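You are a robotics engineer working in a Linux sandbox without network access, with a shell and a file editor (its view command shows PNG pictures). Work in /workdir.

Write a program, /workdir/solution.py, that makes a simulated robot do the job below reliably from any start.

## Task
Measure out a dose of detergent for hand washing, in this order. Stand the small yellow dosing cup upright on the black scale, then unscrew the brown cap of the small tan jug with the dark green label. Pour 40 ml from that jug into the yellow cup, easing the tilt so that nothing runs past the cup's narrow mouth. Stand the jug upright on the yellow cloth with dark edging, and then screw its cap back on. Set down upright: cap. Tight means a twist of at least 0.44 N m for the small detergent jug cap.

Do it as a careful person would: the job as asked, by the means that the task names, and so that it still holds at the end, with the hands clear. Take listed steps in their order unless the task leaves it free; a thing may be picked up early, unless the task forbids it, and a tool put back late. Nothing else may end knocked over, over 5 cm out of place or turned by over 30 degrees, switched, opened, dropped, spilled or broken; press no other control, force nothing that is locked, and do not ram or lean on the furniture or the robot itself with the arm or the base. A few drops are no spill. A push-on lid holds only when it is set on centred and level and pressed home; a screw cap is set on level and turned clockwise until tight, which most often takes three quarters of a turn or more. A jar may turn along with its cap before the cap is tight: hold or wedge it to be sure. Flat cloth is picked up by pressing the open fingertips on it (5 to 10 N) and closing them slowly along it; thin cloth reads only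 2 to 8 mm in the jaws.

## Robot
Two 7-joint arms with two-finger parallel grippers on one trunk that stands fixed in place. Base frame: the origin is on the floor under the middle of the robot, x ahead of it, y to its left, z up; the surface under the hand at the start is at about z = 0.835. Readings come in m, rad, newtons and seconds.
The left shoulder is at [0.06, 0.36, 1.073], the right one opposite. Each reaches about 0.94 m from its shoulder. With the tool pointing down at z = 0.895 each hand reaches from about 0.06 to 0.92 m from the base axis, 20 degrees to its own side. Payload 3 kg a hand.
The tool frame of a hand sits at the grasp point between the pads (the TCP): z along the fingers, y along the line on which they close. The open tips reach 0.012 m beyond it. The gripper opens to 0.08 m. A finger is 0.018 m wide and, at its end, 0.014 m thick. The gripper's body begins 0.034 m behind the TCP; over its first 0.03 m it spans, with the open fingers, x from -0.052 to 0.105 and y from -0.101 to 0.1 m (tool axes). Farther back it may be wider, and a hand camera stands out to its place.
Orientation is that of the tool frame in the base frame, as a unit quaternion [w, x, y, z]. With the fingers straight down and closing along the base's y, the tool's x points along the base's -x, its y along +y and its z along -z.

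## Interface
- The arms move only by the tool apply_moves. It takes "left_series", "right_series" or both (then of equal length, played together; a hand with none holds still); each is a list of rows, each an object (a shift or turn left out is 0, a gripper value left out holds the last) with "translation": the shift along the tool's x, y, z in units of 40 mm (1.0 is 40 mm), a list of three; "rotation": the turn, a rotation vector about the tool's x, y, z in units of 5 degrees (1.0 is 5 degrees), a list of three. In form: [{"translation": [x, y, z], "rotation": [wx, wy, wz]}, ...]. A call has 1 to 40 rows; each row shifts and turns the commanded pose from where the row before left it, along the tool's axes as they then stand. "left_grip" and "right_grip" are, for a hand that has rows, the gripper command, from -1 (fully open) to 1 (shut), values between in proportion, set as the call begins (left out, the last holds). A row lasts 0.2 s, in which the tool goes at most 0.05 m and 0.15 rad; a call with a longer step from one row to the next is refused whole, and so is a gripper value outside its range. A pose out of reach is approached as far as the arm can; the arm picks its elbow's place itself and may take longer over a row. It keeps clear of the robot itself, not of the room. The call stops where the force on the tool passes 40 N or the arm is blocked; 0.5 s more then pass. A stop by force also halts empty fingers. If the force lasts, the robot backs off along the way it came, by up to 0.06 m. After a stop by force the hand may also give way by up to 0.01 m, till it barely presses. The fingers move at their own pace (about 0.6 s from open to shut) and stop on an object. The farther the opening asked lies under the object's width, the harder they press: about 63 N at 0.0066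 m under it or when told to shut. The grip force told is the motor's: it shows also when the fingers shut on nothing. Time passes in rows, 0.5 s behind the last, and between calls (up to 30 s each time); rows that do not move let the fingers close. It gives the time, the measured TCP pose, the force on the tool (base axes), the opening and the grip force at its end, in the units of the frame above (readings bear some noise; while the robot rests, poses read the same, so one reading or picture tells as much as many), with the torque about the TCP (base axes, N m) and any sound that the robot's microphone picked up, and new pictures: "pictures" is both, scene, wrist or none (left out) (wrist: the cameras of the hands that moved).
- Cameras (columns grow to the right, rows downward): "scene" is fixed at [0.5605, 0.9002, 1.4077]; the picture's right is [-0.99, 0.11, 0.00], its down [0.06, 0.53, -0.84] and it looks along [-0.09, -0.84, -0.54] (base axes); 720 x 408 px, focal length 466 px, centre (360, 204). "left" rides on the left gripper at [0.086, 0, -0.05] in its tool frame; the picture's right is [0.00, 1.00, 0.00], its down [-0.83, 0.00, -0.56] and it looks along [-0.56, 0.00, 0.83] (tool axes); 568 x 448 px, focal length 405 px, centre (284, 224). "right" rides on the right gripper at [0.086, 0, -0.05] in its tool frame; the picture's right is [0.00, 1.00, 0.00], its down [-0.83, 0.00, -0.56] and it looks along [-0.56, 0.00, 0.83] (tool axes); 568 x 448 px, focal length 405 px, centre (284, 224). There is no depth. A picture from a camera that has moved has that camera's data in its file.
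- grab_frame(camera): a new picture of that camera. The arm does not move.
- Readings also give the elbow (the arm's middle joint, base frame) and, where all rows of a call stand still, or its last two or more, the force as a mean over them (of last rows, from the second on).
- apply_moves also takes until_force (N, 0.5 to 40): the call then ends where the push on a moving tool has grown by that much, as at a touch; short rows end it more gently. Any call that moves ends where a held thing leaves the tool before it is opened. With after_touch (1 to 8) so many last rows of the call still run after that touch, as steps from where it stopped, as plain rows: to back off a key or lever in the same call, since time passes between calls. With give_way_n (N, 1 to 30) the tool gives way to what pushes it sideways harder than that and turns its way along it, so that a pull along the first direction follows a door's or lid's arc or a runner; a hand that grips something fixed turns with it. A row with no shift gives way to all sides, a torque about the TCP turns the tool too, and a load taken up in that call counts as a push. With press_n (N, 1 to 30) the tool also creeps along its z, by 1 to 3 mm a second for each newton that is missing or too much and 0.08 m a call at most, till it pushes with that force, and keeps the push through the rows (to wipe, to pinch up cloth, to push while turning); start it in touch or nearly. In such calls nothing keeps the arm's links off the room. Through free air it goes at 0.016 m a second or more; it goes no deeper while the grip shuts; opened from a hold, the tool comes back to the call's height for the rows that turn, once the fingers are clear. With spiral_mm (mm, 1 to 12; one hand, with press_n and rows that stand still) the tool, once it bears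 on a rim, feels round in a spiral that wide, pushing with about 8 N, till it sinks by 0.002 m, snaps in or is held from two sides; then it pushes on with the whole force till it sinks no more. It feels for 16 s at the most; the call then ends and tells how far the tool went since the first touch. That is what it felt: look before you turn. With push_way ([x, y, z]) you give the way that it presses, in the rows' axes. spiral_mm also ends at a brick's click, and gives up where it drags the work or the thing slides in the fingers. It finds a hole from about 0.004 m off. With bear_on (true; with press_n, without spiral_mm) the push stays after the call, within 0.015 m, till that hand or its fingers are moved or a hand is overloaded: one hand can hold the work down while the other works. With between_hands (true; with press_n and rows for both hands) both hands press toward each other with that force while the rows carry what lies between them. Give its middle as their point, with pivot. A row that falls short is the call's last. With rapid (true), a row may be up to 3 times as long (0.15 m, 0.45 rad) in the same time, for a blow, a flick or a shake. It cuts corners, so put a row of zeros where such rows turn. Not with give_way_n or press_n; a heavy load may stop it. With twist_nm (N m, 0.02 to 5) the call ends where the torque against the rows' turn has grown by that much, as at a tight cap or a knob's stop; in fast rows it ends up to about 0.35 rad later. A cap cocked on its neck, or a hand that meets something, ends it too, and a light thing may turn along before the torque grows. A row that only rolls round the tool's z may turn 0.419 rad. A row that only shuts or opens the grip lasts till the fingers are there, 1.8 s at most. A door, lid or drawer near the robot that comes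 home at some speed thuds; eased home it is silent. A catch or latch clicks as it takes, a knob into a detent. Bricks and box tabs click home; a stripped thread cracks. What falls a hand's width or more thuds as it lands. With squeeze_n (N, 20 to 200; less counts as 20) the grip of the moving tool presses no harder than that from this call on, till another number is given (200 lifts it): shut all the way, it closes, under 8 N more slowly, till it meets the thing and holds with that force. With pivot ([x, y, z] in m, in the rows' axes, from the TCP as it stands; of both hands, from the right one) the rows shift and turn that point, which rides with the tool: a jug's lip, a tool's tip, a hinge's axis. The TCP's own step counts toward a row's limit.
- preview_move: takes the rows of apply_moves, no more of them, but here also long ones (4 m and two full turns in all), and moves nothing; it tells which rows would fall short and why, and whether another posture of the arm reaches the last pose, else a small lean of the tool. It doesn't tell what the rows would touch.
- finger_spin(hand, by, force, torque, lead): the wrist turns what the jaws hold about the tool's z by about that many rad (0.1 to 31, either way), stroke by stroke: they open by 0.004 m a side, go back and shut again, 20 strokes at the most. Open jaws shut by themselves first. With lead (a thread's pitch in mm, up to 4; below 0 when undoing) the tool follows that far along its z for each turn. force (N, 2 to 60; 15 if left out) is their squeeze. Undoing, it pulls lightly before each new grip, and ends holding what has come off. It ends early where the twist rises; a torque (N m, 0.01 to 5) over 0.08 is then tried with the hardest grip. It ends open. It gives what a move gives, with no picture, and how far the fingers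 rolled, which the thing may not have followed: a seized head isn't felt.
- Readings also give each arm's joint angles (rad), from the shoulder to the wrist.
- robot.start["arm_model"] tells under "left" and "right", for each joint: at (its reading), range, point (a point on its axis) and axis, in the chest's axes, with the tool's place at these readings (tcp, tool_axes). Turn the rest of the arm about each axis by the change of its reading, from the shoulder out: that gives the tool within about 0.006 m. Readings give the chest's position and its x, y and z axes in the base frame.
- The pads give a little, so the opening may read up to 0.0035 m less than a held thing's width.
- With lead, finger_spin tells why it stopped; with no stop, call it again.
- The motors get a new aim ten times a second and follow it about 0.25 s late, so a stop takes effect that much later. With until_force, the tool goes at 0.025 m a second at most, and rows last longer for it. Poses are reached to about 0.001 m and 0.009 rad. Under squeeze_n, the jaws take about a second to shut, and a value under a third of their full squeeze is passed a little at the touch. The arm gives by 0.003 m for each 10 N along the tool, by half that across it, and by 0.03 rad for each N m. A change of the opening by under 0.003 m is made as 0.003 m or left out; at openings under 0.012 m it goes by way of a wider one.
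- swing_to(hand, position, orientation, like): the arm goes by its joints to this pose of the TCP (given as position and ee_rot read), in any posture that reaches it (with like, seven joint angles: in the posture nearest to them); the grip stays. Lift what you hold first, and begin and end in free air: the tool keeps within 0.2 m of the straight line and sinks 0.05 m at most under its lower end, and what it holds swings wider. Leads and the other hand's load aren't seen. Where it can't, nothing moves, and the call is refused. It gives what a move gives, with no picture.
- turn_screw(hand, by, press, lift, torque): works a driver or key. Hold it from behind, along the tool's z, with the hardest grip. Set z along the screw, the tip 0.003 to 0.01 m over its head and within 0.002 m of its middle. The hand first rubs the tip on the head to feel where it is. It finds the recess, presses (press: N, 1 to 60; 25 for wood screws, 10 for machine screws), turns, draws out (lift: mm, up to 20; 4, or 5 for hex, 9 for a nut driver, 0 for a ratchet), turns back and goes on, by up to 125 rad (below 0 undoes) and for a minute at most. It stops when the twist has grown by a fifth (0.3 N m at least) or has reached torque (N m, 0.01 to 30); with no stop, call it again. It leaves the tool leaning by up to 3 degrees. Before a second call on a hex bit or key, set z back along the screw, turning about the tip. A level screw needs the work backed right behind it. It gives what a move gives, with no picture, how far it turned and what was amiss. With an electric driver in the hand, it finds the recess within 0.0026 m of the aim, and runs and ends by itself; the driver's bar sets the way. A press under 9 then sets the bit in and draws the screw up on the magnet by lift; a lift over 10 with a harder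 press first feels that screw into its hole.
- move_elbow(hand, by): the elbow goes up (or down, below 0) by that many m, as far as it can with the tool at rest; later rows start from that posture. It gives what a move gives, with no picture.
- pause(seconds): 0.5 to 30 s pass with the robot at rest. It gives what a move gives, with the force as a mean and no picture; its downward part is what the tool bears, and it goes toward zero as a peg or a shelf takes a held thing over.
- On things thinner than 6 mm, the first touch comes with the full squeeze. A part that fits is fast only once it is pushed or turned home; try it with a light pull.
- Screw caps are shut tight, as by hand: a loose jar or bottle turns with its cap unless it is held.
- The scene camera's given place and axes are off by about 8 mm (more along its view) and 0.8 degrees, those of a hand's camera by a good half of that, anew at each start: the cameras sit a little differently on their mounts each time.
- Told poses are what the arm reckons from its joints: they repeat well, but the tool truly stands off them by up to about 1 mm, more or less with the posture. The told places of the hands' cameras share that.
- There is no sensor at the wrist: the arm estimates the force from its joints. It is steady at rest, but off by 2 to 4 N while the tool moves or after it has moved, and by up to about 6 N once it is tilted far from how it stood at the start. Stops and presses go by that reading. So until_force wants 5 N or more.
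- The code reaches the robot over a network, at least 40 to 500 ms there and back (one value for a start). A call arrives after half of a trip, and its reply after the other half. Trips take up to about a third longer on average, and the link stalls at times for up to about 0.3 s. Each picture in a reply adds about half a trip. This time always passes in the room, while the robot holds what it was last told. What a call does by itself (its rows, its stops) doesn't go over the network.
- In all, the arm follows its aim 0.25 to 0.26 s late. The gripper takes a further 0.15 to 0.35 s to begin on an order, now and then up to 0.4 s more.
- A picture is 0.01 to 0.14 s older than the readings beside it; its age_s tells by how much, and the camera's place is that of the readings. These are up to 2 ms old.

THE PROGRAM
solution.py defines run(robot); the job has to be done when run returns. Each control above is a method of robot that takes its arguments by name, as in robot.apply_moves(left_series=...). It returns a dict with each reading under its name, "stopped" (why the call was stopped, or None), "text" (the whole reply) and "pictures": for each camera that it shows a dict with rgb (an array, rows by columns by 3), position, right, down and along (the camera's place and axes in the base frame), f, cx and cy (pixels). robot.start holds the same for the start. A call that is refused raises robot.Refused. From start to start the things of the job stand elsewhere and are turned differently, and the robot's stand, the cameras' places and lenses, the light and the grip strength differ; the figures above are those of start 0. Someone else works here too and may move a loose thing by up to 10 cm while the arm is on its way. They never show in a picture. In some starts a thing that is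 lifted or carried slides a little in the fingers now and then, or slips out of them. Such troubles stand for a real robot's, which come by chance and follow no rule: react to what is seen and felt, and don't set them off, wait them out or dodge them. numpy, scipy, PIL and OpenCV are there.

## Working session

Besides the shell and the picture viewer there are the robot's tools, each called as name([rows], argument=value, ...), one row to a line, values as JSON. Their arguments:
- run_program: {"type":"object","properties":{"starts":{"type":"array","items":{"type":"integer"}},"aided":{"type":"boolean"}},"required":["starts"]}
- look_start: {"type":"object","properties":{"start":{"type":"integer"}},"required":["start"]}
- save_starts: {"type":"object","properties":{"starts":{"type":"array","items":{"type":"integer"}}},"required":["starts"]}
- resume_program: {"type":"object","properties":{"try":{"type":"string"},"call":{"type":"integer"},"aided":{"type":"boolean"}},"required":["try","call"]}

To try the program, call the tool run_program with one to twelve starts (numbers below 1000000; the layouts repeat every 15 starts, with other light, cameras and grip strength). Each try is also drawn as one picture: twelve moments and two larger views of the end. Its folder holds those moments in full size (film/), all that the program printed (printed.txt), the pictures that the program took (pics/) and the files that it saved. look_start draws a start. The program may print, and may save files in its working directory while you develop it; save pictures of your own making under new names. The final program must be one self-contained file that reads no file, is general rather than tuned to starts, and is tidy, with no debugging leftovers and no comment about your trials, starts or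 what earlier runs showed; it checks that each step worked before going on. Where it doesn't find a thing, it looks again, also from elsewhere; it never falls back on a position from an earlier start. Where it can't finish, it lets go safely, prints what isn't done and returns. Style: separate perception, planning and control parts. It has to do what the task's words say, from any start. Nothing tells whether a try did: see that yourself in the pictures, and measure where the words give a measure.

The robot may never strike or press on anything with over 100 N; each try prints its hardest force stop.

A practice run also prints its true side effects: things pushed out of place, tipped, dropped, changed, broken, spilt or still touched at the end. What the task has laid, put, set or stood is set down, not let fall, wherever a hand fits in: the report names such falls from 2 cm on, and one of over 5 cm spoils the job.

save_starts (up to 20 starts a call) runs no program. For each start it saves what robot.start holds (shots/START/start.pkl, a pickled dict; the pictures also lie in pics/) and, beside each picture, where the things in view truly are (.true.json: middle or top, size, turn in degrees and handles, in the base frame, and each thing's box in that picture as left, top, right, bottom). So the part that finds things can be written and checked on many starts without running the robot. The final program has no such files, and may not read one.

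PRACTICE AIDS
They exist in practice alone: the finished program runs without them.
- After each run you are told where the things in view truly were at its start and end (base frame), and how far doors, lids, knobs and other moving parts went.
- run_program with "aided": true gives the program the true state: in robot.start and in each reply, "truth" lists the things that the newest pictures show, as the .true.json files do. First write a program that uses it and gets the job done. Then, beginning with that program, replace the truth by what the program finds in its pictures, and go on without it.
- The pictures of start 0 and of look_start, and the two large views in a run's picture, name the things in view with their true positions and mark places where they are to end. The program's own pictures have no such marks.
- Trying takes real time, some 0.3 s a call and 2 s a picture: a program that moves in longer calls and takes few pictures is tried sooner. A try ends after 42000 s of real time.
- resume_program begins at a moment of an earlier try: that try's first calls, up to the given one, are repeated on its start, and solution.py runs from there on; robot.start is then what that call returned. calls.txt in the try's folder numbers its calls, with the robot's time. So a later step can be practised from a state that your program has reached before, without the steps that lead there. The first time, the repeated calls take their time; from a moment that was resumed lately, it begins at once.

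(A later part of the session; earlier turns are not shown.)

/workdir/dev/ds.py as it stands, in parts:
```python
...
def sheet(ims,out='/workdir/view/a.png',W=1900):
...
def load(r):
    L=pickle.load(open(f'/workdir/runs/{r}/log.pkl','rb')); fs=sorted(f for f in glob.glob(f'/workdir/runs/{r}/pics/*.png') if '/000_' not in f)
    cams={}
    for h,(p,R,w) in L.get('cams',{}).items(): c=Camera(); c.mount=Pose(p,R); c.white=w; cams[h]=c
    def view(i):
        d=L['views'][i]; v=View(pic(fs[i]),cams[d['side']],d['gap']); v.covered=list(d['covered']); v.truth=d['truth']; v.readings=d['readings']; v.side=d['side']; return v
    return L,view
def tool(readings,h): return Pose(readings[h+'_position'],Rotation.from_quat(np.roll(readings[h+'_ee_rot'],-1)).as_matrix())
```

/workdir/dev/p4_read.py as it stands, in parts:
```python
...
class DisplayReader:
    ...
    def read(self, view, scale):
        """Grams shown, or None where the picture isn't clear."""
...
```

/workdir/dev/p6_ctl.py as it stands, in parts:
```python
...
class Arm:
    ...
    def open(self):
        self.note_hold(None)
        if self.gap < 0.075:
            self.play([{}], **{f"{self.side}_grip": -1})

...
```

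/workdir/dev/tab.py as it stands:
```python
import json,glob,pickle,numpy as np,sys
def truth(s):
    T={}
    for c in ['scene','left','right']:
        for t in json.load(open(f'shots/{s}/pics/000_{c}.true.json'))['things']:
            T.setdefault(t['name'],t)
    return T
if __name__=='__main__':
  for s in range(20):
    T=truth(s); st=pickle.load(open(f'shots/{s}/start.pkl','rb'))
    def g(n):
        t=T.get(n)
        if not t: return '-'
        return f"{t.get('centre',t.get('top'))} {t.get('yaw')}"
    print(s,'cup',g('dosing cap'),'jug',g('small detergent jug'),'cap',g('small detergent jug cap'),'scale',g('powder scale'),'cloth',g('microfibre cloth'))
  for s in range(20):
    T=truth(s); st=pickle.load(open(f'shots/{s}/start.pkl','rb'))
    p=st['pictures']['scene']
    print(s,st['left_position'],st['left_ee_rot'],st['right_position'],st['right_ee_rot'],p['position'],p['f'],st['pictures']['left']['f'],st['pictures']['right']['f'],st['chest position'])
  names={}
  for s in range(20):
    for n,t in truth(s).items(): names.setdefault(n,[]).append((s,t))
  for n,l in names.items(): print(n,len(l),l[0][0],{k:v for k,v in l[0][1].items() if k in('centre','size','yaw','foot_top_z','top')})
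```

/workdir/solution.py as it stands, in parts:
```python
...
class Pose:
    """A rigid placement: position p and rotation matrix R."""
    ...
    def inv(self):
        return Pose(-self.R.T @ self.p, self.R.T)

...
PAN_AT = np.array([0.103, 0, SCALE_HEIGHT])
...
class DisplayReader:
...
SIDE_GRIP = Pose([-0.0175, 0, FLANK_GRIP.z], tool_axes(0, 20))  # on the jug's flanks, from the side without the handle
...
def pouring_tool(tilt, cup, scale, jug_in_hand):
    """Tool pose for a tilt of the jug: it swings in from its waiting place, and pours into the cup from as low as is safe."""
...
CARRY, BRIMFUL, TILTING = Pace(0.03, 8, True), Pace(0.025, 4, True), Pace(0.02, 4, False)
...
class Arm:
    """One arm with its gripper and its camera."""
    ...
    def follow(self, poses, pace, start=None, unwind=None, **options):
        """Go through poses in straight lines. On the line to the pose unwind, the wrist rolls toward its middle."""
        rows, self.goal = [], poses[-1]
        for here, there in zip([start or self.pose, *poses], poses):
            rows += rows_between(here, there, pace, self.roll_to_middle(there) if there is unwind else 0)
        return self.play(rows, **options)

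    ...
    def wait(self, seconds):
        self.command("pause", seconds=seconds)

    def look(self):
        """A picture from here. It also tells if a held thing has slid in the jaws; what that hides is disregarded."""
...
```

```bash
cd /workdir/dev; cat ds.py; cat > t11.py <<'E'
exec(open('/workdir/dev/ds.py').read())
for r in sys.argv[1:]:
    L,view=load(r); C={n:x for n,name,a,x in L['calls']}
    for i,w,tl,t,sc in L['reads']:
        v=L['views'][i]; n=v['call']; prev=[C[k] for k in range(n-1,n-4,-1) if 'left_position' in C[k]][0]
        T=v['truth']; j=T.get('small detergent jug',{}); c=T.get('dosing cap',{})
        print(i,n,round(t,1),w,round(tl,2),{k:x for k,x in j.items() if k not in('name','size','box')},np.round(prev['left_contact_force'],1),np.round(prev['left_torque'],2),prev['left_finger_gap'])
E
python3 t11.py 027_start23 | sed -n '20,75p'
```

```text
import sys,glob,pickle,json,time,os
sys.path.insert(0,'/workdir/dev')
for f in sorted(glob.glob('/workdir/dev/p[0-9]_*.py')): exec(compile(open(f).read(),f,'exec'))
from tab import truth as _truth
def pic(f):
    c=json.load(open(f[:-4]+'.json')); c['rgb']=cv2.imread(f)[...,::-1].copy(); return c
def survey(s,run='011'):
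    out={}
    for h in('left','right'):
        cam=Camera(); vs=[View(pic(f),cam,0.08) for f in sorted(glob.glob(f'/workdir/runs/{run}_start{s}/pics/*_{h}.png'))]
        cf=f'/tmp/cal_{run}_{s}_{h}.pkl'
        if os.path.exists(cf): p,R,cam.white=pickle.load(open(cf,'rb')); cam.mount=Pose(p,R)
        else: cam.calibrate(vs); pickle.dump((cam.mount.p,cam.mount.R,cam.white),open(cf,'wb'))
        out[h]=vs
    return out
def poses(T):
    o={}
    if 'dosing cap' in T: o['cup']=standing(T['dosing cap']['centre'],T['dosing cap']['foot_top_z'][0])
    if 'small detergent jug' in T:
        j=T['small detergent jug']; o['jug']=standing(np.array(j['centre'])-0.018*heading(j['yaw']),j['foot_top_z'][0],j['yaw'])
    if 'small detergent jug cap' in T: c=T['small detergent jug cap']; o['cap']=standing(c['centre'],c['foot_top_z'][0])
    if 'powder scale' in T: o['scale']=standing(T['powder scale']['centre'],COUNTER_Z,T['powder scale']['yaw']+90)@Pose([-0.085,0,0])
    if 'microfibre cloth' in T: o['cloth']=standing(T['microfibre cloth']['centre'],COUNTER_Z)
    return o
def start_poses(s):
    os.chdir('/workdir'); return poses(_truth(s%15))
def draw(v,items,z=2,crop=True,pad=15):
    im=cv2.resize(v.rgb,None,fx=z,fy=z,interpolation=cv2.INTER_CUBIC); allp=[]
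    for shape,pose,col in items:
        o=[(q+0.5)*z-0.5 for q in v.outlines(shape,pose)]; allp+=o
        m=paint(o,im.shape[:2]); im[(m-cv2.erode(m,np.ones((3,3))))>0]=col
    if crop:
        P=np.vstack(allp); lo=np.maximum(P.min(0)-pad*z,0).astype(int); hi=np.maximum(P.max(0)+pad*z,lo+5).astype(int); im=im[lo[1]:hi[1],lo[0]:hi[0]]
    return im
def sheet(ims,out='/workdir/view/a.png',W=1900):
    rows=[];cur=[];w=0
    for i in ims:
        if i.size==0: continue
        if i.ndim==2: i=np.dstack([i]*3)
        if w+i.shape[1]>W and cur: rows.append(cur);cur=[];w=0
        cur.append(i[:,:W]);w+=i.shape[1]+2
    rows.append(cur); M=np.zeros((sum(max(i.shape[0] for i in r)+2 for r in rows),W,3),np.uint8);y=0
    for r in rows:
        x=0
        for i in r: M[y:y+i.shape[0],x:x+i.shape[1]]=i;x+=i.shape[1]+2
        y+=max(i.shape[0] for i in r)+2
    cv2.imwrite(out,M[...,::-1])

def err(a,b,yaw=False):
    if a is None: return '   none   '
    d=(a.p-b.p)*1e3
    return '(%.1f %.1f%s)'%(d[0],d[1],' %.1fd'%wrap(a.yaw-b.yaw) if yaw else '')

def load(r):
    L=pickle.load(open(f'/workdir/runs/{r}/log.pkl','rb')); fs=sorted(f for f in glob.glob(f'/workdir/runs/{r}/pics/*.png') if '/000_' not in f)
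    cams={}
    for h,(p,R,w) in L.get('cams',{}).items(): c=Camera(); c.mount=Pose(p,R); c.white=w; cams[h]=c
    def view(i):
        d=L['views'][i]; v=View(pic(fs[i]),cams[d['side']],d['gap']); v.covered=list(d['covered']); v.truth=d['truth']; v.readings=d['readings']; v.side=d['side']; return v
    return L,view
def tool(readings,h): return Pose(readings[h+'_position'],Rotation.from_quat(np.roll(readings[h+'_ee_rot'],-1)).as_matrix())
56 163 268.4 16 63.6 {'centre': [0.55, 0.495, 0.955], 'yaw': -128.0, 'tilt': 64, 'foot_top_z': [0.864, 1.047], 'handles': [[0.525, 0.461, 0.931]]} [-0.8  0.9 -5.5] [-0.02 -0.21  0.08] 0.0609
57 165 269.3 16 64.4 {'centre': [0.55, 0.495, 0.955], 'yaw': -128.0, 'tilt': 65, 'foot_top_z': [0.864, 1.045], 'handles': [[0.525, 0.461, 0.93]]} [-0.5  1.9 -5.9] [-0.04 -0.18  0.16] 0.0609
58 167 270.2 16 65.2 {'centre': [0.549, 0.495, 0.954], 'yaw': -129.0, 'tilt': 65, 'foot_top_z': [0.864, 1.044], 'handles': [[0.524, 0.462, 0.929]]} [-1.1  1.3 -6.2] [-0.05 -0.16  0.2 ] 0.0609
59 169 271.1 16 66.0 {'centre': [0.55, 0.495, 0.953], 'yaw': -129.0, 'tilt': 66, 'foot_top_z': [0.863, 1.042], 'handles': [[0.524, 0.462, 0.928]]} [-1.2  2.7 -5.2] [-0.18 -0.14  0.23] 0.0609
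60 171 272.0 16 66.8 {'centre': [0.549, 0.496, 0.952], 'yaw': -130.0, 'tilt': 67, 'foot_top_z': [0.864, 1.04], 'handles': [[0.524, 0.463, 0.927]]} [-2.2  2.1 -4.4] [-0.08 -0.35  0.28] 0.0609
61 173 272.9 17 67.6 {'centre': [0.549, 0.496, 0.951], 'yaw': -130.0, 'tilt': 68, 'foot_top_z': [0.863, 1.038], 'handles': [[0.523, 0.463, 0.925]]} [-1.6  1.5 -5.2] [-0.03 -0.2   0.26] 0.0609
62 175 273.8 17 67.85 {'centre': [0.549, 0.496, 0.951], 'yaw': -130.0, 'tilt': 68, 'foot_top_z': [0.863, 1.038], 'handles': [[0.523, 0.463, 0.925]]} [-1.7  2.7 -5.5] [-0.13 -0.21  0.31] 0.0609
63 177 274.7 18 68.1 {'centre': [0.549, 0.496, 0.95], 'yaw': -130.0, 'tilt': 68, 'foot_top_z': [0.863, 1.038], 'handles': [[0.523, 0.463, 0.925]]} [-1.7  2.7 -5.5] [-0.12 -0.21  0.29] 0.0609
64 179 275.6 19 68.35 {'centre': [0.549, 0.497, 0.95], 'yaw': -130.0, 'tilt': 68, 'foot_top_z': [0.863, 1.037], 'handles': [[0.522, 0.464, 0.925]]} [-1.5  0.7 -6.6] [-0.08 -0.15  0.17] 0.0609
65 181 276.6 20 68.6 {'centre': [0.549, 0.497, 0.95], 'yaw': -131.0, 'tilt': 69, 'foot_top_z': [0.864, 1.036], 'handles': [[0.522, 0.464, 0.925]]} [-0.2  0.9 -7.2] [-0.12  0.01  0.16] 0.0609
66 183 277.5 20 68.85 {'centre': [0.549, 0.497, 0.95], 'yaw': -131.0, 'tilt': 69, 'foot_top_z': [0.864, 1.036], 'handles': [[0.522, 0.464, 0.925]]} [-0.2  1.1 -6.9] [-0.1  -0.02  0.17] 0.0609
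67 185 278.4 21 69.1 {'centre': [0.548, 0.497, 0.95], 'yaw': -131.0, 'tilt': 69, 'foot_top_z': [0.864, 1.036], 'handles': [[0.522, 0.465, 0.924]]} [ 0.1  1.4 -6.7] [-0.11  0.    0.15] 0.0609
68 187 279.3 22 69.35 {'centre': [0.548, 0.497, 0.949], 'yaw': -131.0, 'tilt': 69, 'foot_top_z': [0.864, 1.035], 'handles': [[0.522, 0.465, 0.924]]} [-0.3  1.8 -6.3] [-0.15 -0.09  0.17] 0.0609
69 189 280.2 23 69.6 {'centre': [0.548, 0.497, 0.949], 'yaw': -131.0, 'tilt': 70, 'foot_top_z': [0.863, 1.034], 'handles': [[0.522, 0.465, 0.923]]} [-1.2  1.1 -5.4] [-0.03 -0.27  0.17] 0.0609
70 191 281.2 24 69.85 {'centre': [0.548, 0.497, 0.949], 'yaw': -131.0, 'tilt': 70, 'foot_top_z': [0.864, 1.034], 'handles': [[0.522, 0.465, 0.923]]} [-1.2  1.7 -5. ] [-0.06 -0.26  0.23] 0.0609
71 193 282.1 26 70.1 {'centre': [0.548, 0.497, 0.949], 'yaw': -131.0, 'tilt': 70, 'foot_top_z': [0.864, 1.034], 'handles': [[0.522, 0.465, 0.923]]} [-1.1  1.5 -4.9] [-0.05 -0.26  0.21] 0.0609
72 195 283.3 27 70.35 {'centre': [0.548, 0.497, 0.949], 'yaw': -132.0, 'tilt': 70, 'foot_top_z': [0.864, 1.033], 'handles': [[0.521, 0.465, 0.923]]} [-2.5  2.1 -3.8] [-0.08 -0.42  0.31] 0.0609
73 197 284.2 28 70.6 {'centre': [0.548, 0.497, 0.949], 'yaw': -132.0, 'tilt': 70, 'foot_top_z': [0.864, 1.033], 'handles': [[0.521, 0.465, 0.923]]} [-2.4  2.1 -3.8] [-0.07 -0.41  0.31] 0.0609
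74 199 285.1 29 70.85 {'centre': [0.549, 0.497, 0.948], 'yaw': -132.0, 'tilt': 71, 'foot_top_z': [0.864, 1.032], 'handles': [[0.522, 0.465, 0.922]]} [-2.5  0.9 -5.3] [-0.09 -0.28  0.21] 0.0609
75 201 286.0 32 71.1 {'centre': [0.548, 0.497, 0.947], 'yaw': -132.0, 'tilt': 71, 'foot_top_z': [0.864, 1.031], 'handles': [[0.521, 0.465, 0.921]]} [-1.4  1.6 -5.7] [-0.12 -0.25  0.18] 0.0609
76 203 286.9 33 71.1 {'centre': [0.548, 0.497, 0.948], 'yaw': -132.0, 'tilt': 71, 'foot_top_z': [0.864, 1.031], 'handles': [[0.521, 0.465, 0.922]]} [-1.7  1.5 -5.7] [-0.12 -0.26  0.18] 0.0609
77 205 287.8 35 71.1 {'centre': [0.548, 0.497, 0.948], 'yaw': -132.0, 'tilt': 71, 'foot_top_z': [0.864, 1.031], 'handles': [[0.521, 0.465, 0.922]]} [-1.6  1.5 -5.7] [-0.12 -0.25  0.18] 0.0609
78 207 288.7 35 71.1 {'centre': [0.548, 0.497, 0.948], 'yaw': -132.0, 'tilt': 71, 'foot_top_z': [0.864, 1.031], 'handles': [[0.521, 0.465, 0.922]]} [-1.7  1.5 -5.6] [-0.12 -0.26  0.19] 0.0609
79 209 289.6 36 71.35 {'centre': [0.548, 0.497, 0.948], 'yaw': -132.0, 'tilt': 71, 'foot_top_z': [0.864, 1.031], 'handles': [[0.521, 0.465, 0.922]]} [-1.7  1.5 -5.6] [-0.13 -0.26  0.18] 0.0609
80 211 290.6 36 71.6 {'centre': [0.548, 0.497, 0.947], 'yaw': -132.0, 'tilt': 72, 'foot_top_z': [0.864, 1.03], 'handles': [[0.521, 0.465, 0.921]]} [-1.4  2.2 -5.7] [-0.18 -0.23  0.23] 0.0609
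81 213 291.5 36 71.85 {'centre': [0.548, 0.497, 0.947], 'yaw': -133.0, 'tilt': 72, 'foot_top_z': [0.864, 1.03], 'handles': [[0.521, 0.465, 0.921]]} [-0.6  2.7 -5.7] [-0.19 -0.15  0.26] 0.0609
82 215 292.4 36 72.1 {'centre': [0.549, 0.497, 0.946], 'yaw': -133.0, 'tilt': 72, 'foot_top_z': [0.863, 1.029], 'handles': [[0.522, 0.466, 0.92]]} [-1.6  1.7 -4.6] [-0.12 -0.3   0.26] 0.0609
83 217 293.4 36 72.35 {'centre': [0.549, 0.497, 0.946], 'yaw': -133.0, 'tilt': 72, 'foot_top_z': [0.864, 1.029], 'handles': [[0.521, 0.466, 0.92]]} [-0.7  2.5 -4.8] [-0.16 -0.25  0.26] 0.0609
84 219 294.3 36 72.6 {'centre': [0.548, 0.497, 0.946], 'yaw': -133.0, 'tilt': 72, 'foot_top_z': [0.863, 1.028], 'handles': [[0.521, 0.466, 0.92]]} [-0.9  2.6 -5.2] [-0.17 -0.22  0.29] 0.0609
85 221 295.2 36 72.85 {'centre': [0.548, 0.497, 0.946], 'yaw': -133.0, 'tilt': 73, 'foot_top_z': [0.864, 1.028], 'handles': [[0.521, 0.466, 0.919]]} [-0.8  1.4 -5.4] [-0.09 -0.21  0.21] 0.0609
86 223 296.1 36 73.1 {'centre': [0.548, 0.497, 0.945], 'yaw': -133.0, 'tilt': 73, 'foot_top_z': [0.864, 1.027], 'handles': [[0.521, 0.466, 0.919]]} [-1.1  1.2 -5.1] [-0.06 -0.24  0.19] 0.0609
87 225 297.1 36 73.35 {'centre': [0.548, 0.497, 0.945], 'yaw': -133.0, 'tilt': 73, 'foot_top_z': [0.864, 1.027], 'handles': [[0.521, 0.466, 0.919]]} [-1.1  1.4 -5.1] [-0.06 -0.23  0.2 ] 0.0609
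88 227 298.0 36 73.6 {'centre': [0.548, 0.497, 0.944], 'yaw': -134.0, 'tilt': 74, 'foot_top_z': [0.863, 1.025], 'handles': [[0.52, 0.466, 0.918]]} [-1.1  1.3 -5.3] [-0.05 -0.25  0.17] 0.0609
89 229 298.9 36 73.85 {'centre': [0.548, 0.497, 0.944], 'yaw': -134.0, 'tilt': 74, 'foot_top_z': [0.864, 1.025], 'handles': [[0.52, 0.466, 0.918]]} [-1.4  1.2 -4.9] [ 0.02 -0.28  0.17] 0.0609
90 231 299.8 36 74.1 {'centre': [0.548, 0.497, 0.944], 'yaw': -134.0, 'tilt': 74, 'foot_top_z': [0.863, 1.025], 'handles': [[0.52, 0.466, 0.918]]} [-1.3  1.2 -5. ] [ 0.01 -0.27  0.16] 0.0609
91 233 300.7 36 74.35 {'centre': [0.548, 0.497, 0.945], 'yaw': -134.0, 'tilt': 74, 'foot_top_z': [0.864, 1.025], 'handles': [[0.52, 0.467, 0.918]]} [-1.3  1.8 -5.1] [ 0.01 -0.26  0.22] 0.0609
92 235 301.6 36 74.6 {'centre': [0.548, 0.497, 0.945], 'yaw': -134.0, 'tilt': 75, 'foot_top_z': [0.865, 1.024], 'handles': [[0.52, 0.467, 0.918]]} [-2.3  1.8 -4.5] [-0.02 -0.41  0.28] 0.0609
93 237 302.6 36 74.85 {'centre': [0.548, 0.497, 0.945], 'yaw': -134.0, 'tilt': 75, 'foot_top_z': [0.865, 1.025], 'handles': [[0.52, 0.467, 0.918]]} [-1.6  1.2 -5.5] [-0.03 -0.38  0.11] 0.0609
94 239 303.5 36 75.1 {'centre': [0.548, 0.498, 0.945], 'yaw': -135.0, 'tilt': 75, 'foot_top_z': [0.866, 1.024], 'handles': [[0.52, 0.468, 0.918]]} [-2.   2.2 -4.5] [-0.12 -0.53  0.2 ] 0.0609
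95 241 304.4 36 75.35 {'centre': [0.548, 0.498, 0.945], 'yaw': -135.0, 'tilt': 75, 'foot_top_z': [0.866, 1.024], 'handles': [[0.52, 0.468, 0.918]]} [-1.1  2.  -4.7] [-0.07 -0.37  0.21] 0.0609
96 243 305.5 36 75.6 {'centre': [0.548, 0.498, 0.946], 'yaw': -135.0, 'tilt': 75, 'foot_top_z': [0.867, 1.024], 'handles': [[0.519, 0.468, 0.919]]} [-1.2  1.9 -5.2] [-0.06 -0.29  0.16] 0.0609
97 245 306.4 36 75.85 {'centre': [0.548, 0.498, 0.946], 'yaw': -135.0, 'tilt': 76, 'foot_top_z': [0.867, 1.024], 'handles': [[0.52, 0.468, 0.919]]} [-0.3  1.7 -4.3] [ 0.03 -0.24  0.13] 0.0609
98 247 307.5 36 76.1 {'centre': [0.548, 0.498, 0.946], 'yaw': -135.0, 'tilt': 76, 'foot_top_z': [0.868, 1.024], 'handles': [[0.52, 0.468, 0.919]]} [-1.5  2.1 -4.4] [-0.01 -0.29  0.23] 0.0609
99 249 308.4 36 76.35 {'centre': [0.548, 0.498, 0.946], 'yaw': -135.0, 'tilt': 76, 'foot_top_z': [0.868, 1.024], 'handles': [[0.52, 0.468, 0.919]]} [-1.6  2.1 -4.4] [ 0.   -0.31  0.24] 0.0609
100 251 309.3 36 76.6 {'centre': [0.548, 0.498, 0.946], 'yaw': -135.0, 'tilt': 77, 'foot_top_z': [0.868, 1.023], 'handles': [[0.519, 0.468, 0.919]]} [-1.   2.6 -5.3] [-0.06 -0.18  0.31] 0.0609
101 253 310.2 36 76.85 {'centre': [0.548, 0.498, 0.947], 'yaw': -136.0, 'tilt': 77, 'foot_top_z': [0.87, 1.024], 'handles': [[0.519, 0.468, 0.92]]} [-1.7  2.7 -6. ] [-0.06 -0.17  0.3 ] 0.0609
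102 255 311.1 36 77.1 {'centre': [0.548, 0.498, 0.947], 'yaw': -136.0, 'tilt': 77, 'foot_top_z': [0.87, 1.024], 'handles': [[0.519, 0.469, 0.92]]} [-1.6  2.7 -5.9] [-0.05 -0.18  0.29] 0.0609
103 257 312.1 40 77.35 {'centre': [0.548, 0.498, 0.947], 'yaw': -136.0, 'tilt': 77, 'foot_top_z': [0.871, 1.024], 'handles': [[0.519, 0.469, 0.92]]} [-1.4  1.3 -5.4] [ 0.01 -0.12  0.12] 0.0609
104 259 313.0 58 77.35 {'centre': [0.547, 0.498, 0.947], 'yaw': -136.0, 'tilt': 77, 'foot_top_z': [0.871, 1.024], 'handles': [[0.519, 0.469, 0.92]]} [-1.8  2.1 -4.9] [-0.02 -0.15  0.22] 0.0609
105 261 314.2 68 72.35 {'centre': [0.548, 0.498, 0.946], 'yaw': -133.0, 'tilt': 72, 'foot_top_z': [0.864, 1.029], 'handles': [[0.521, 0.467, 0.92]]} [-1.   2.  -5.8] [-0.03 -0.15  0.12] 0.0609
106 263 316.3 70 72.35 {'centre': [0.548, 0.498, 0.946], 'yaw': -133.0, 'tilt': 73, 'foot_top_z': [0.864, 1.029], 'handles': [[0.521, 0.467, 0.92]]} [-1.3  2.1 -6. ] [-0.05 -0.16  0.15] 0.0609
107 265 318.5 70 72.35 {'centre': [0.548, 0.498, 0.946], 'yaw': -133.0, 'tilt': 73, 'foot_top_z': [0.864, 1.029], 'handles': [[0.521, 0.467, 0.92]]} [-1.3  2.1 -5.9] [-0.05 -0.18  0.15] 0.0609
108 267 324.7 71 0 {'centre': [0.535, 0.611, 0.95], 'yaw': -75.0, 'tilt': 0, 'foot_top_z': [0.862, 1.038], 'handles': [[0.547, 0.564, 0.951]]} [-0.6  1.4 -4.7] [ 0.13 -0.17  0.06] 0.0609
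109 269 326.9 71 0 {'centre': [0.535, 0.611, 0.95], 'yaw': -75.0, 'tilt': 0, 'foot_top_z': [0.862, 1.038], 'handles': [[0.548, 0.564, 0.951]]} [-0.6  1.4 -4.6] [ 0.14 -0.17  0.06] 0.0609
```

```bash
cd /workdir/dev; cat > t12.py <<'E'
exec(open('/workdir/dev/ds.py').read())
L,view=load(sys.argv[1]); ims=[]
for i in map(int,sys.argv[2:]):
    v=view(i); im=v.rgb.copy(); 
    im=cv2.resize(im[60:400,130:450],None,fx=1.48,fy=1.48,interpolation=cv2.INTER_CUBIC); cv2.putText(im,str(i),(5,20),0,0.7,(255,0,0),2); ims.append(im)
sheet(ims)
E
python3 t12.py 027_start23 70 76 80 86 94 102 103 104
```

```text
(no output)
```

View /workdir/view/a.png

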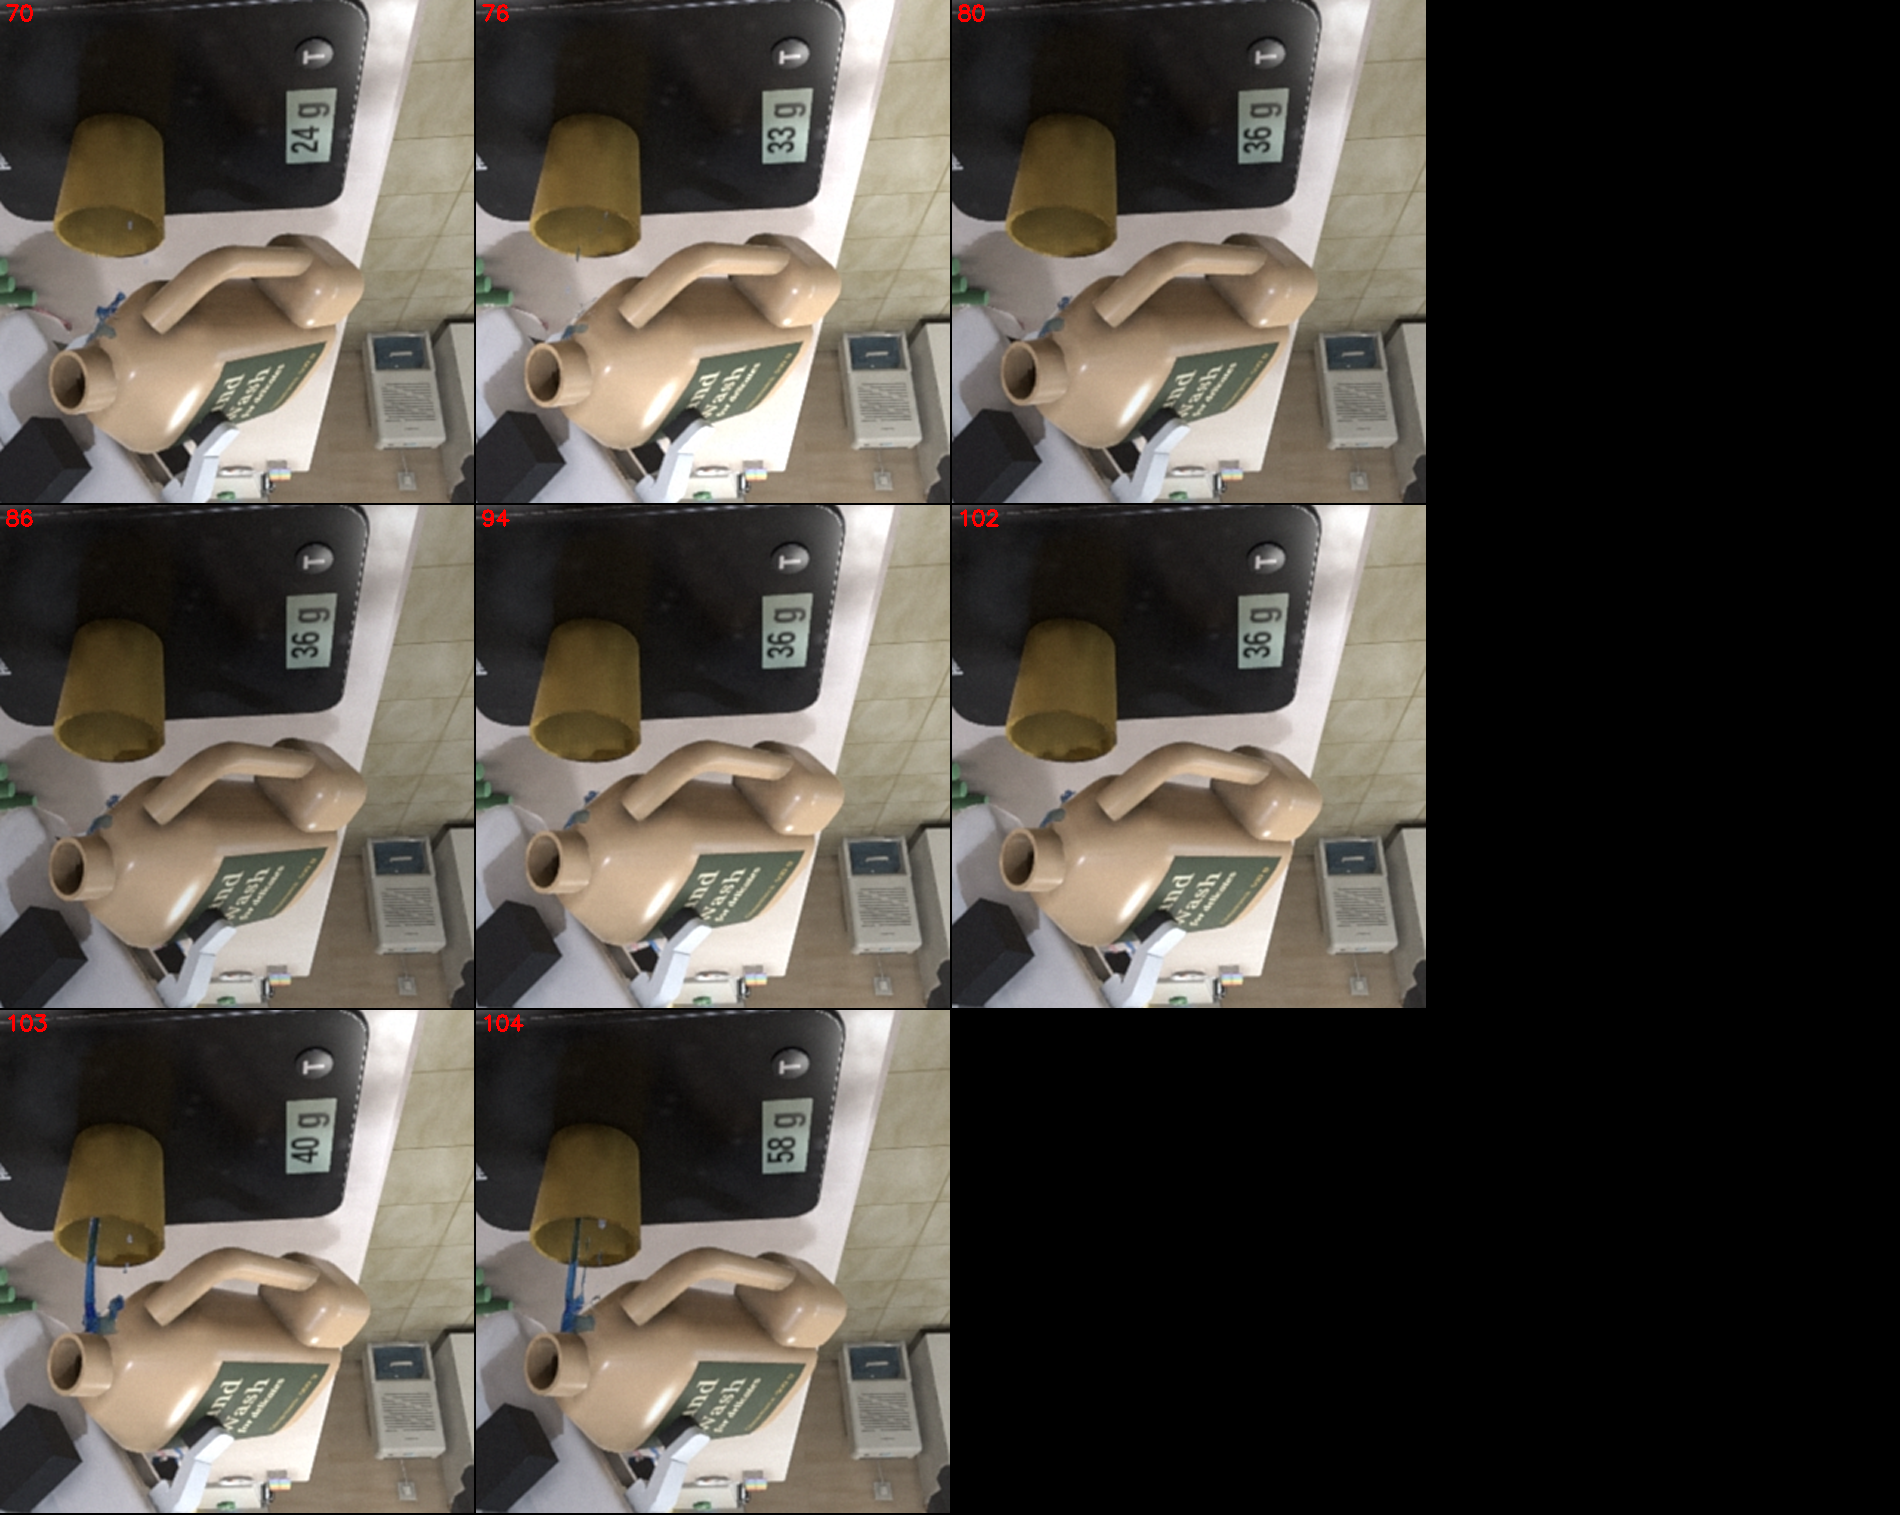

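```bash
cd /workdir/dev; python3 - <<'E'
exec(open('/workdir/dev/ds.py').read())
L,view=load('027_start23'); C={n:x for n,name,a,x in L['calls']}
P={}
for i,w,tl,t,sc in L['reads']:
    n=L['views'][i]['call']; prev=[C[k] for k in range(n-1,n-4,-1) if 'left_position' in C[k]][0]
    p=tool(prev,'left'); P[round(tl,2)]=(p.p.tolist(),p.R.tolist())
sc=L['reads'][-1][4]; cam=L['cams']['right']
open('e9.py','w').write(f'''
_P={ {k:P[k] for k in (69.1,71.6,74.1,74.6,75.1)} }
def run(robot):
    left,right=Arm(robot,'left'),Arm(robot,'right'); reader=DisplayReader()
    scale=Pose({sc[0].tolist()},np.array({sc[1].tolist()})); right.camera.mount=Pose({cam[0].tolist()},np.array({cam[1].tolist()})); right.camera.white=np.array({np.array(cam[2]).tolist()})
    P={{k:Pose(p,np.array(R)) for k,(p,R) in _P.items()}}
    def w(tag):
        out=[]
        for _ in range(3): out.append(reader.read(right.look(),scale)); left.wait(1.0)
        print(tag,left.readings['t'],out)
    def go(*ts): left.follow([P[t] for t in ts],TILTING)
    w('as is')
    go(71.6,69.1); w('back')
    go(71.6,74.1,71.6,69.1); w('dip hold 0')
    go(71.6,74.1,74.1,71.6,69.1); w('dip hold 1')
    go(71.6,74.1,74.1,74.1,74.1,71.6,69.1); w('dip hold 3')
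    go(71.6,74.1); w('stay')
    go(71.6,69.1); w('back')
''')
E
cd /workdir; cat dev/p[0-9]_*.py dev/e9.py > solution.py; python3 -c "import solution"; sed -n '228,234p' runs/027_start23/calls.txt | cut -c1-200
```

```text
228 298.9 s apply_moves
229 298.9 s grab_frame
230 299.8 s apply_moves
231 299.8 s grab_frame
232 300.7 s apply_moves
233 300.8 s grab_frame
234 301.6 s apply_moves
```

resume_program(try="027_start23", call=231)

```text
start 23: the program ran to its end; ended at 342 s after 48 calls; force stops 0; side effects: small detergent tipped; small detergent is still touched; picture: runs/028_start23/film.png
truly, at the start (base frame, m): dosing cap middle [0.49, 0.255, 0.864], turned -149.0 degrees; powder scale pan top [0.598, 0.45, 0.853], turned -90.0 degrees; small detergent jug middle [0.492, 0.144, 0.923], turned 175.0 degrees; microfibre cloth middle [0.601, 0.03, 0.844], its own corners [[0.549, -0.021, 0.838], [0.715, 0.006, 0.841], [0.655, 0.101, 0.839], [0.491, 0.08, 0.838]], 45% lying open; small detergent jug cap middle [0.51, 0.142, 1.019], turned 175.0 degrees; spray can cap middle [0.572, -0.142, 0.968], turned 70.0 degrees; face mist nozzle middle [0.572, -0.142, 0.964], slid to -0.0 (shut 0.0, open 0.004); hair oil bottle middle [0.864, -0.035, 1.251], turned -93.0 degrees; spray can middle [0.572, -0.142, 0.895], turned 70.0 degrees; powder scale tare button middle [0.494, 0.395, 0.854], slid to -0.0 (shut 0.0, open 0.002); spray bottle trigger middle [0.883, 0.135, 1.06], turned to -0.0 degrees (shut 0.0, open 20.0); powder scale middle [0.58, 0.45, 0.844], turned -90.0 degrees; spray bottle middle [0.87, 0.17, 0.97], turned 110.0 degrees
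truly, at the end (base frame, m): dosing cap middle [0.598, 0.452, 0.882], turned -152.0 degrees; powder scale pan top [0.598, 0.45, 0.853], turned -90.0 degrees; small detergent jug middle [0.549, 0.497, 0.949], turned -131.0 degrees; microfibre cloth middle [0.601, 0.03, 0.844], its own corners [[0.549, -0.021, 0.838], [0.715, 0.006, 0.841], [0.655, 0.101, 0.839], [0.491, 0.08, 0.838]], 45% lying open; powder scale middle [0.58, 0.45, 0.844], turned -90.0 degrees; powder scale tare button middle [0.494, 0.395, 0.854], slid to -0.0 (shut 0.0, open 0.002); penlight battery middle [0.768, 0.587, 0.842], turned 9.0 degrees; wax tin middle [0.77, 0.41, 0.848], turned -90.0 degrees; penlight battery middle [0.76, 0.62, 0.842], turned 4.0 degrees; small detergent jug cap middle [0.63, 0.16, 0.856], turned 173.0 degrees; hand wash bottle pump middle [0.84, 0.485, 0.996], slid to -0.0 (shut 0.0, open 0.013); penlight battery middle [0.768, 0.653, 0.842], turned -1.0 degrees; hand wash bottle middle [0.85, 0.485, 0.902], turned -90.0 degrees; penlight battery middle [0.76, 0.684, 0.842], turned -6.0 degrees; wax tin middle [0.782, 0.345, 0.848], turned -90.0 degrees; sponge middle [0.74, 0.25, 0.851]
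truly, parts that move: face mist nozzle slides from 0 (shut) to 4 (open) mm: -0 at the start, -0 to -0 on the way, -0 at the end; powder scale tare button slides from 0 (shut) to 2 (open) mm: -0 at the start, -0 to -0 on the way, -0 at the end; spray bottle trigger turns from 0 (shut) to 20 (open) degrees: -0 at the start, -0 to -0 on the way, -0 at the end; hand wash bottle pump slides from 0 (shut) to 13 (open) mm: -0 at the start, -0 to -0 on the way, -0 at the end; wax warmer dial turns from 0 (shut) to 120 (open) degrees: 0 at the start, 0 to 0 on the way, 0 at the end; make-up drawer slides from 0 (shut) to 608 (open) mm: 0 at the start, 0 to 0 on the way, 0 at the end
as is 304.8 [36, 36, 36]
back 310.7 [36, 36, 36]
dip hold 0 317.0 [36, 36, 36]
dip hold 1 323.4 [36, 36, 36]
dip hold 3 330.5 [36, 36, 36]
stay 336.4 [36, 36, 36]
back 342.2 [36, 36, 36]
```

```bash
cd /workdir/dev; python3 - <<'E'
s=open('e9.py').read()
a=s.index("    P={k:")
s=s[:a]+'''    cup=Pose(scale(PAN_AT)); ideal=lambda t: pouring_tool(t,cup,scale,SIDE_GRIP.inv())
    fix=ideal(74.1).inv()@left.pose
    def w(tag):
        left.wait(1.5); r=reader.read(right.look(),scale); print(tag,r); return r
    cur=[74.1]
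    def go(*ts):
        poses=[ideal(t)@fix for a,b in zip((cur[0],*ts),ts) for t in np.linspace(a,b,1+max(1,int(np.ceil(abs(b-a)/2.6))))[1:]]
        left.follow(poses,TILTING,left.goal); cur[0]=ts[-1]
    go(66); t=75
    while t<86:
        go(t,66); r=w(('hold 0',t))
        if r>37: break
        t+=0.5
    for t2,h in ((71,3),(72,3),(73,0),(74,0),(74,1),(74,3),(75,0),(75,1),(75,3)):
        go(*[t2]*(h+1),66)
        if w(('hold',h,t2))>68: break
'''
open('e9.py','w').write(s)
E
cd /workdir; cat dev/p[0-9]_*.py dev/e9.py > solution.py; python3 -c "import solution"
```

```text
(no output)
```

resume_program(try="027_start23", call=231)

```text
start 23: the program ran to its end; ended at 373 s after 49 calls; force stops 0; side effects: small detergent tipped; small detergent is still touched; picture: runs/029_start23/film.png
truly, at the start (base frame, m): dosing cap middle [0.49, 0.255, 0.864], turned -149.0 degrees; powder scale pan top [0.598, 0.45, 0.853], turned -90.0 degrees; small detergent jug middle [0.492, 0.144, 0.923], turned 175.0 degrees; microfibre cloth middle [0.601, 0.03, 0.844], its own corners [[0.549, -0.021, 0.838], [0.715, 0.006, 0.841], [0.655, 0.101, 0.839], [0.491, 0.08, 0.838]], 45% lying open; small detergent jug cap middle [0.51, 0.142, 1.019], turned 175.0 degrees; spray can cap middle [0.572, -0.142, 0.968], turned 70.0 degrees; face mist nozzle middle [0.572, -0.142, 0.964], slid to -0.0 (shut 0.0, open 0.004); hair oil bottle middle [0.864, -0.035, 1.251], turned -93.0 degrees; spray can middle [0.572, -0.142, 0.895], turned 70.0 degrees; powder scale tare button middle [0.494, 0.395, 0.854], slid to -0.0 (shut 0.0, open 0.002); spray bottle trigger middle [0.883, 0.135, 1.06], turned to -0.0 degrees (shut 0.0, open 20.0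); powder scale middle [0.58, 0.45, 0.844], turned -90.0 degrees; spray bottle middle [0.87, 0.17, 0.97], turned 110.0 degrees
truly, at the end (base frame, m): dosing cap middle [0.598, 0.452, 0.882], turned -152.0 degrees; powder scale pan top [0.598, 0.45, 0.853], turned -90.0 degrees; small detergent jug middle [0.549, 0.495, 0.953], turned -129.0 degrees; microfibre cloth middle [0.601, 0.03, 0.844], its own corners [[0.549, -0.021, 0.838], [0.715, 0.006, 0.841], [0.655, 0.101, 0.839], [0.491, 0.08, 0.838]], 45% lying open; powder scale middle [0.58, 0.45, 0.844], turned -90.0 degrees; powder scale tare button middle [0.494, 0.395, 0.854], slid to -0.0 (shut 0.0, open 0.002); penlight battery middle [0.768, 0.587, 0.842], turned 9.0 degrees; wax tin middle [0.77, 0.41, 0.848], turned -90.0 degrees; penlight battery middle [0.76, 0.62, 0.842], turned 4.0 degrees; small detergent jug cap middle [0.63, 0.16, 0.856], turned 173.0 degrees; penlight battery middle [0.768, 0.653, 0.842], turned -1.0 degrees; hand wash bottle middle [0.85, 0.485, 0.902], turned -90.0 degrees; penlight battery middle [0.76, 0.684, 0.842], turned -6.0 degrees; sponge middle [0.74, 0.25, 0.851]; dental retainer middle [0.758, 0.753, 0.84], turned -70.0 degrees; battery charger middle [0.89, 0.58, 0.85], turned -90.0 degrees
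truly, parts that move: face mist nozzle slides from 0 (shut) to 4 (open) mm: -0 at the start, -0 to -0 on the way, -0 at the end; powder scale tare button slides from 0 (shut) to 2 (open) mm: -0 at the start, -0 to -0 on the way, -0 at the end; spray bottle trigger turns from 0 (shut) to 20 (open) degrees: -0 at the start, -0 to -0 on the way, -0 at the end
('hold 0', 75) 36
('hold 0', 75.5) 36
('hold 0', 76.0) 36
('hold 0', 76.5) 36
('hold 0', 77.0) 36
('hold 0', 77.5) 36
('hold 0', 78.0) 47
('hold', 3, 71) 48
('hold', 3, 72) 50
('hold', 0, 73) 51
('hold', 0, 74) 53
('hold', 1, 74) 55
('hold', 3, 74) 59
('hold', 0, 75) 61
('hold', 1, 75) 64
('hold', 3, 75) 67
```

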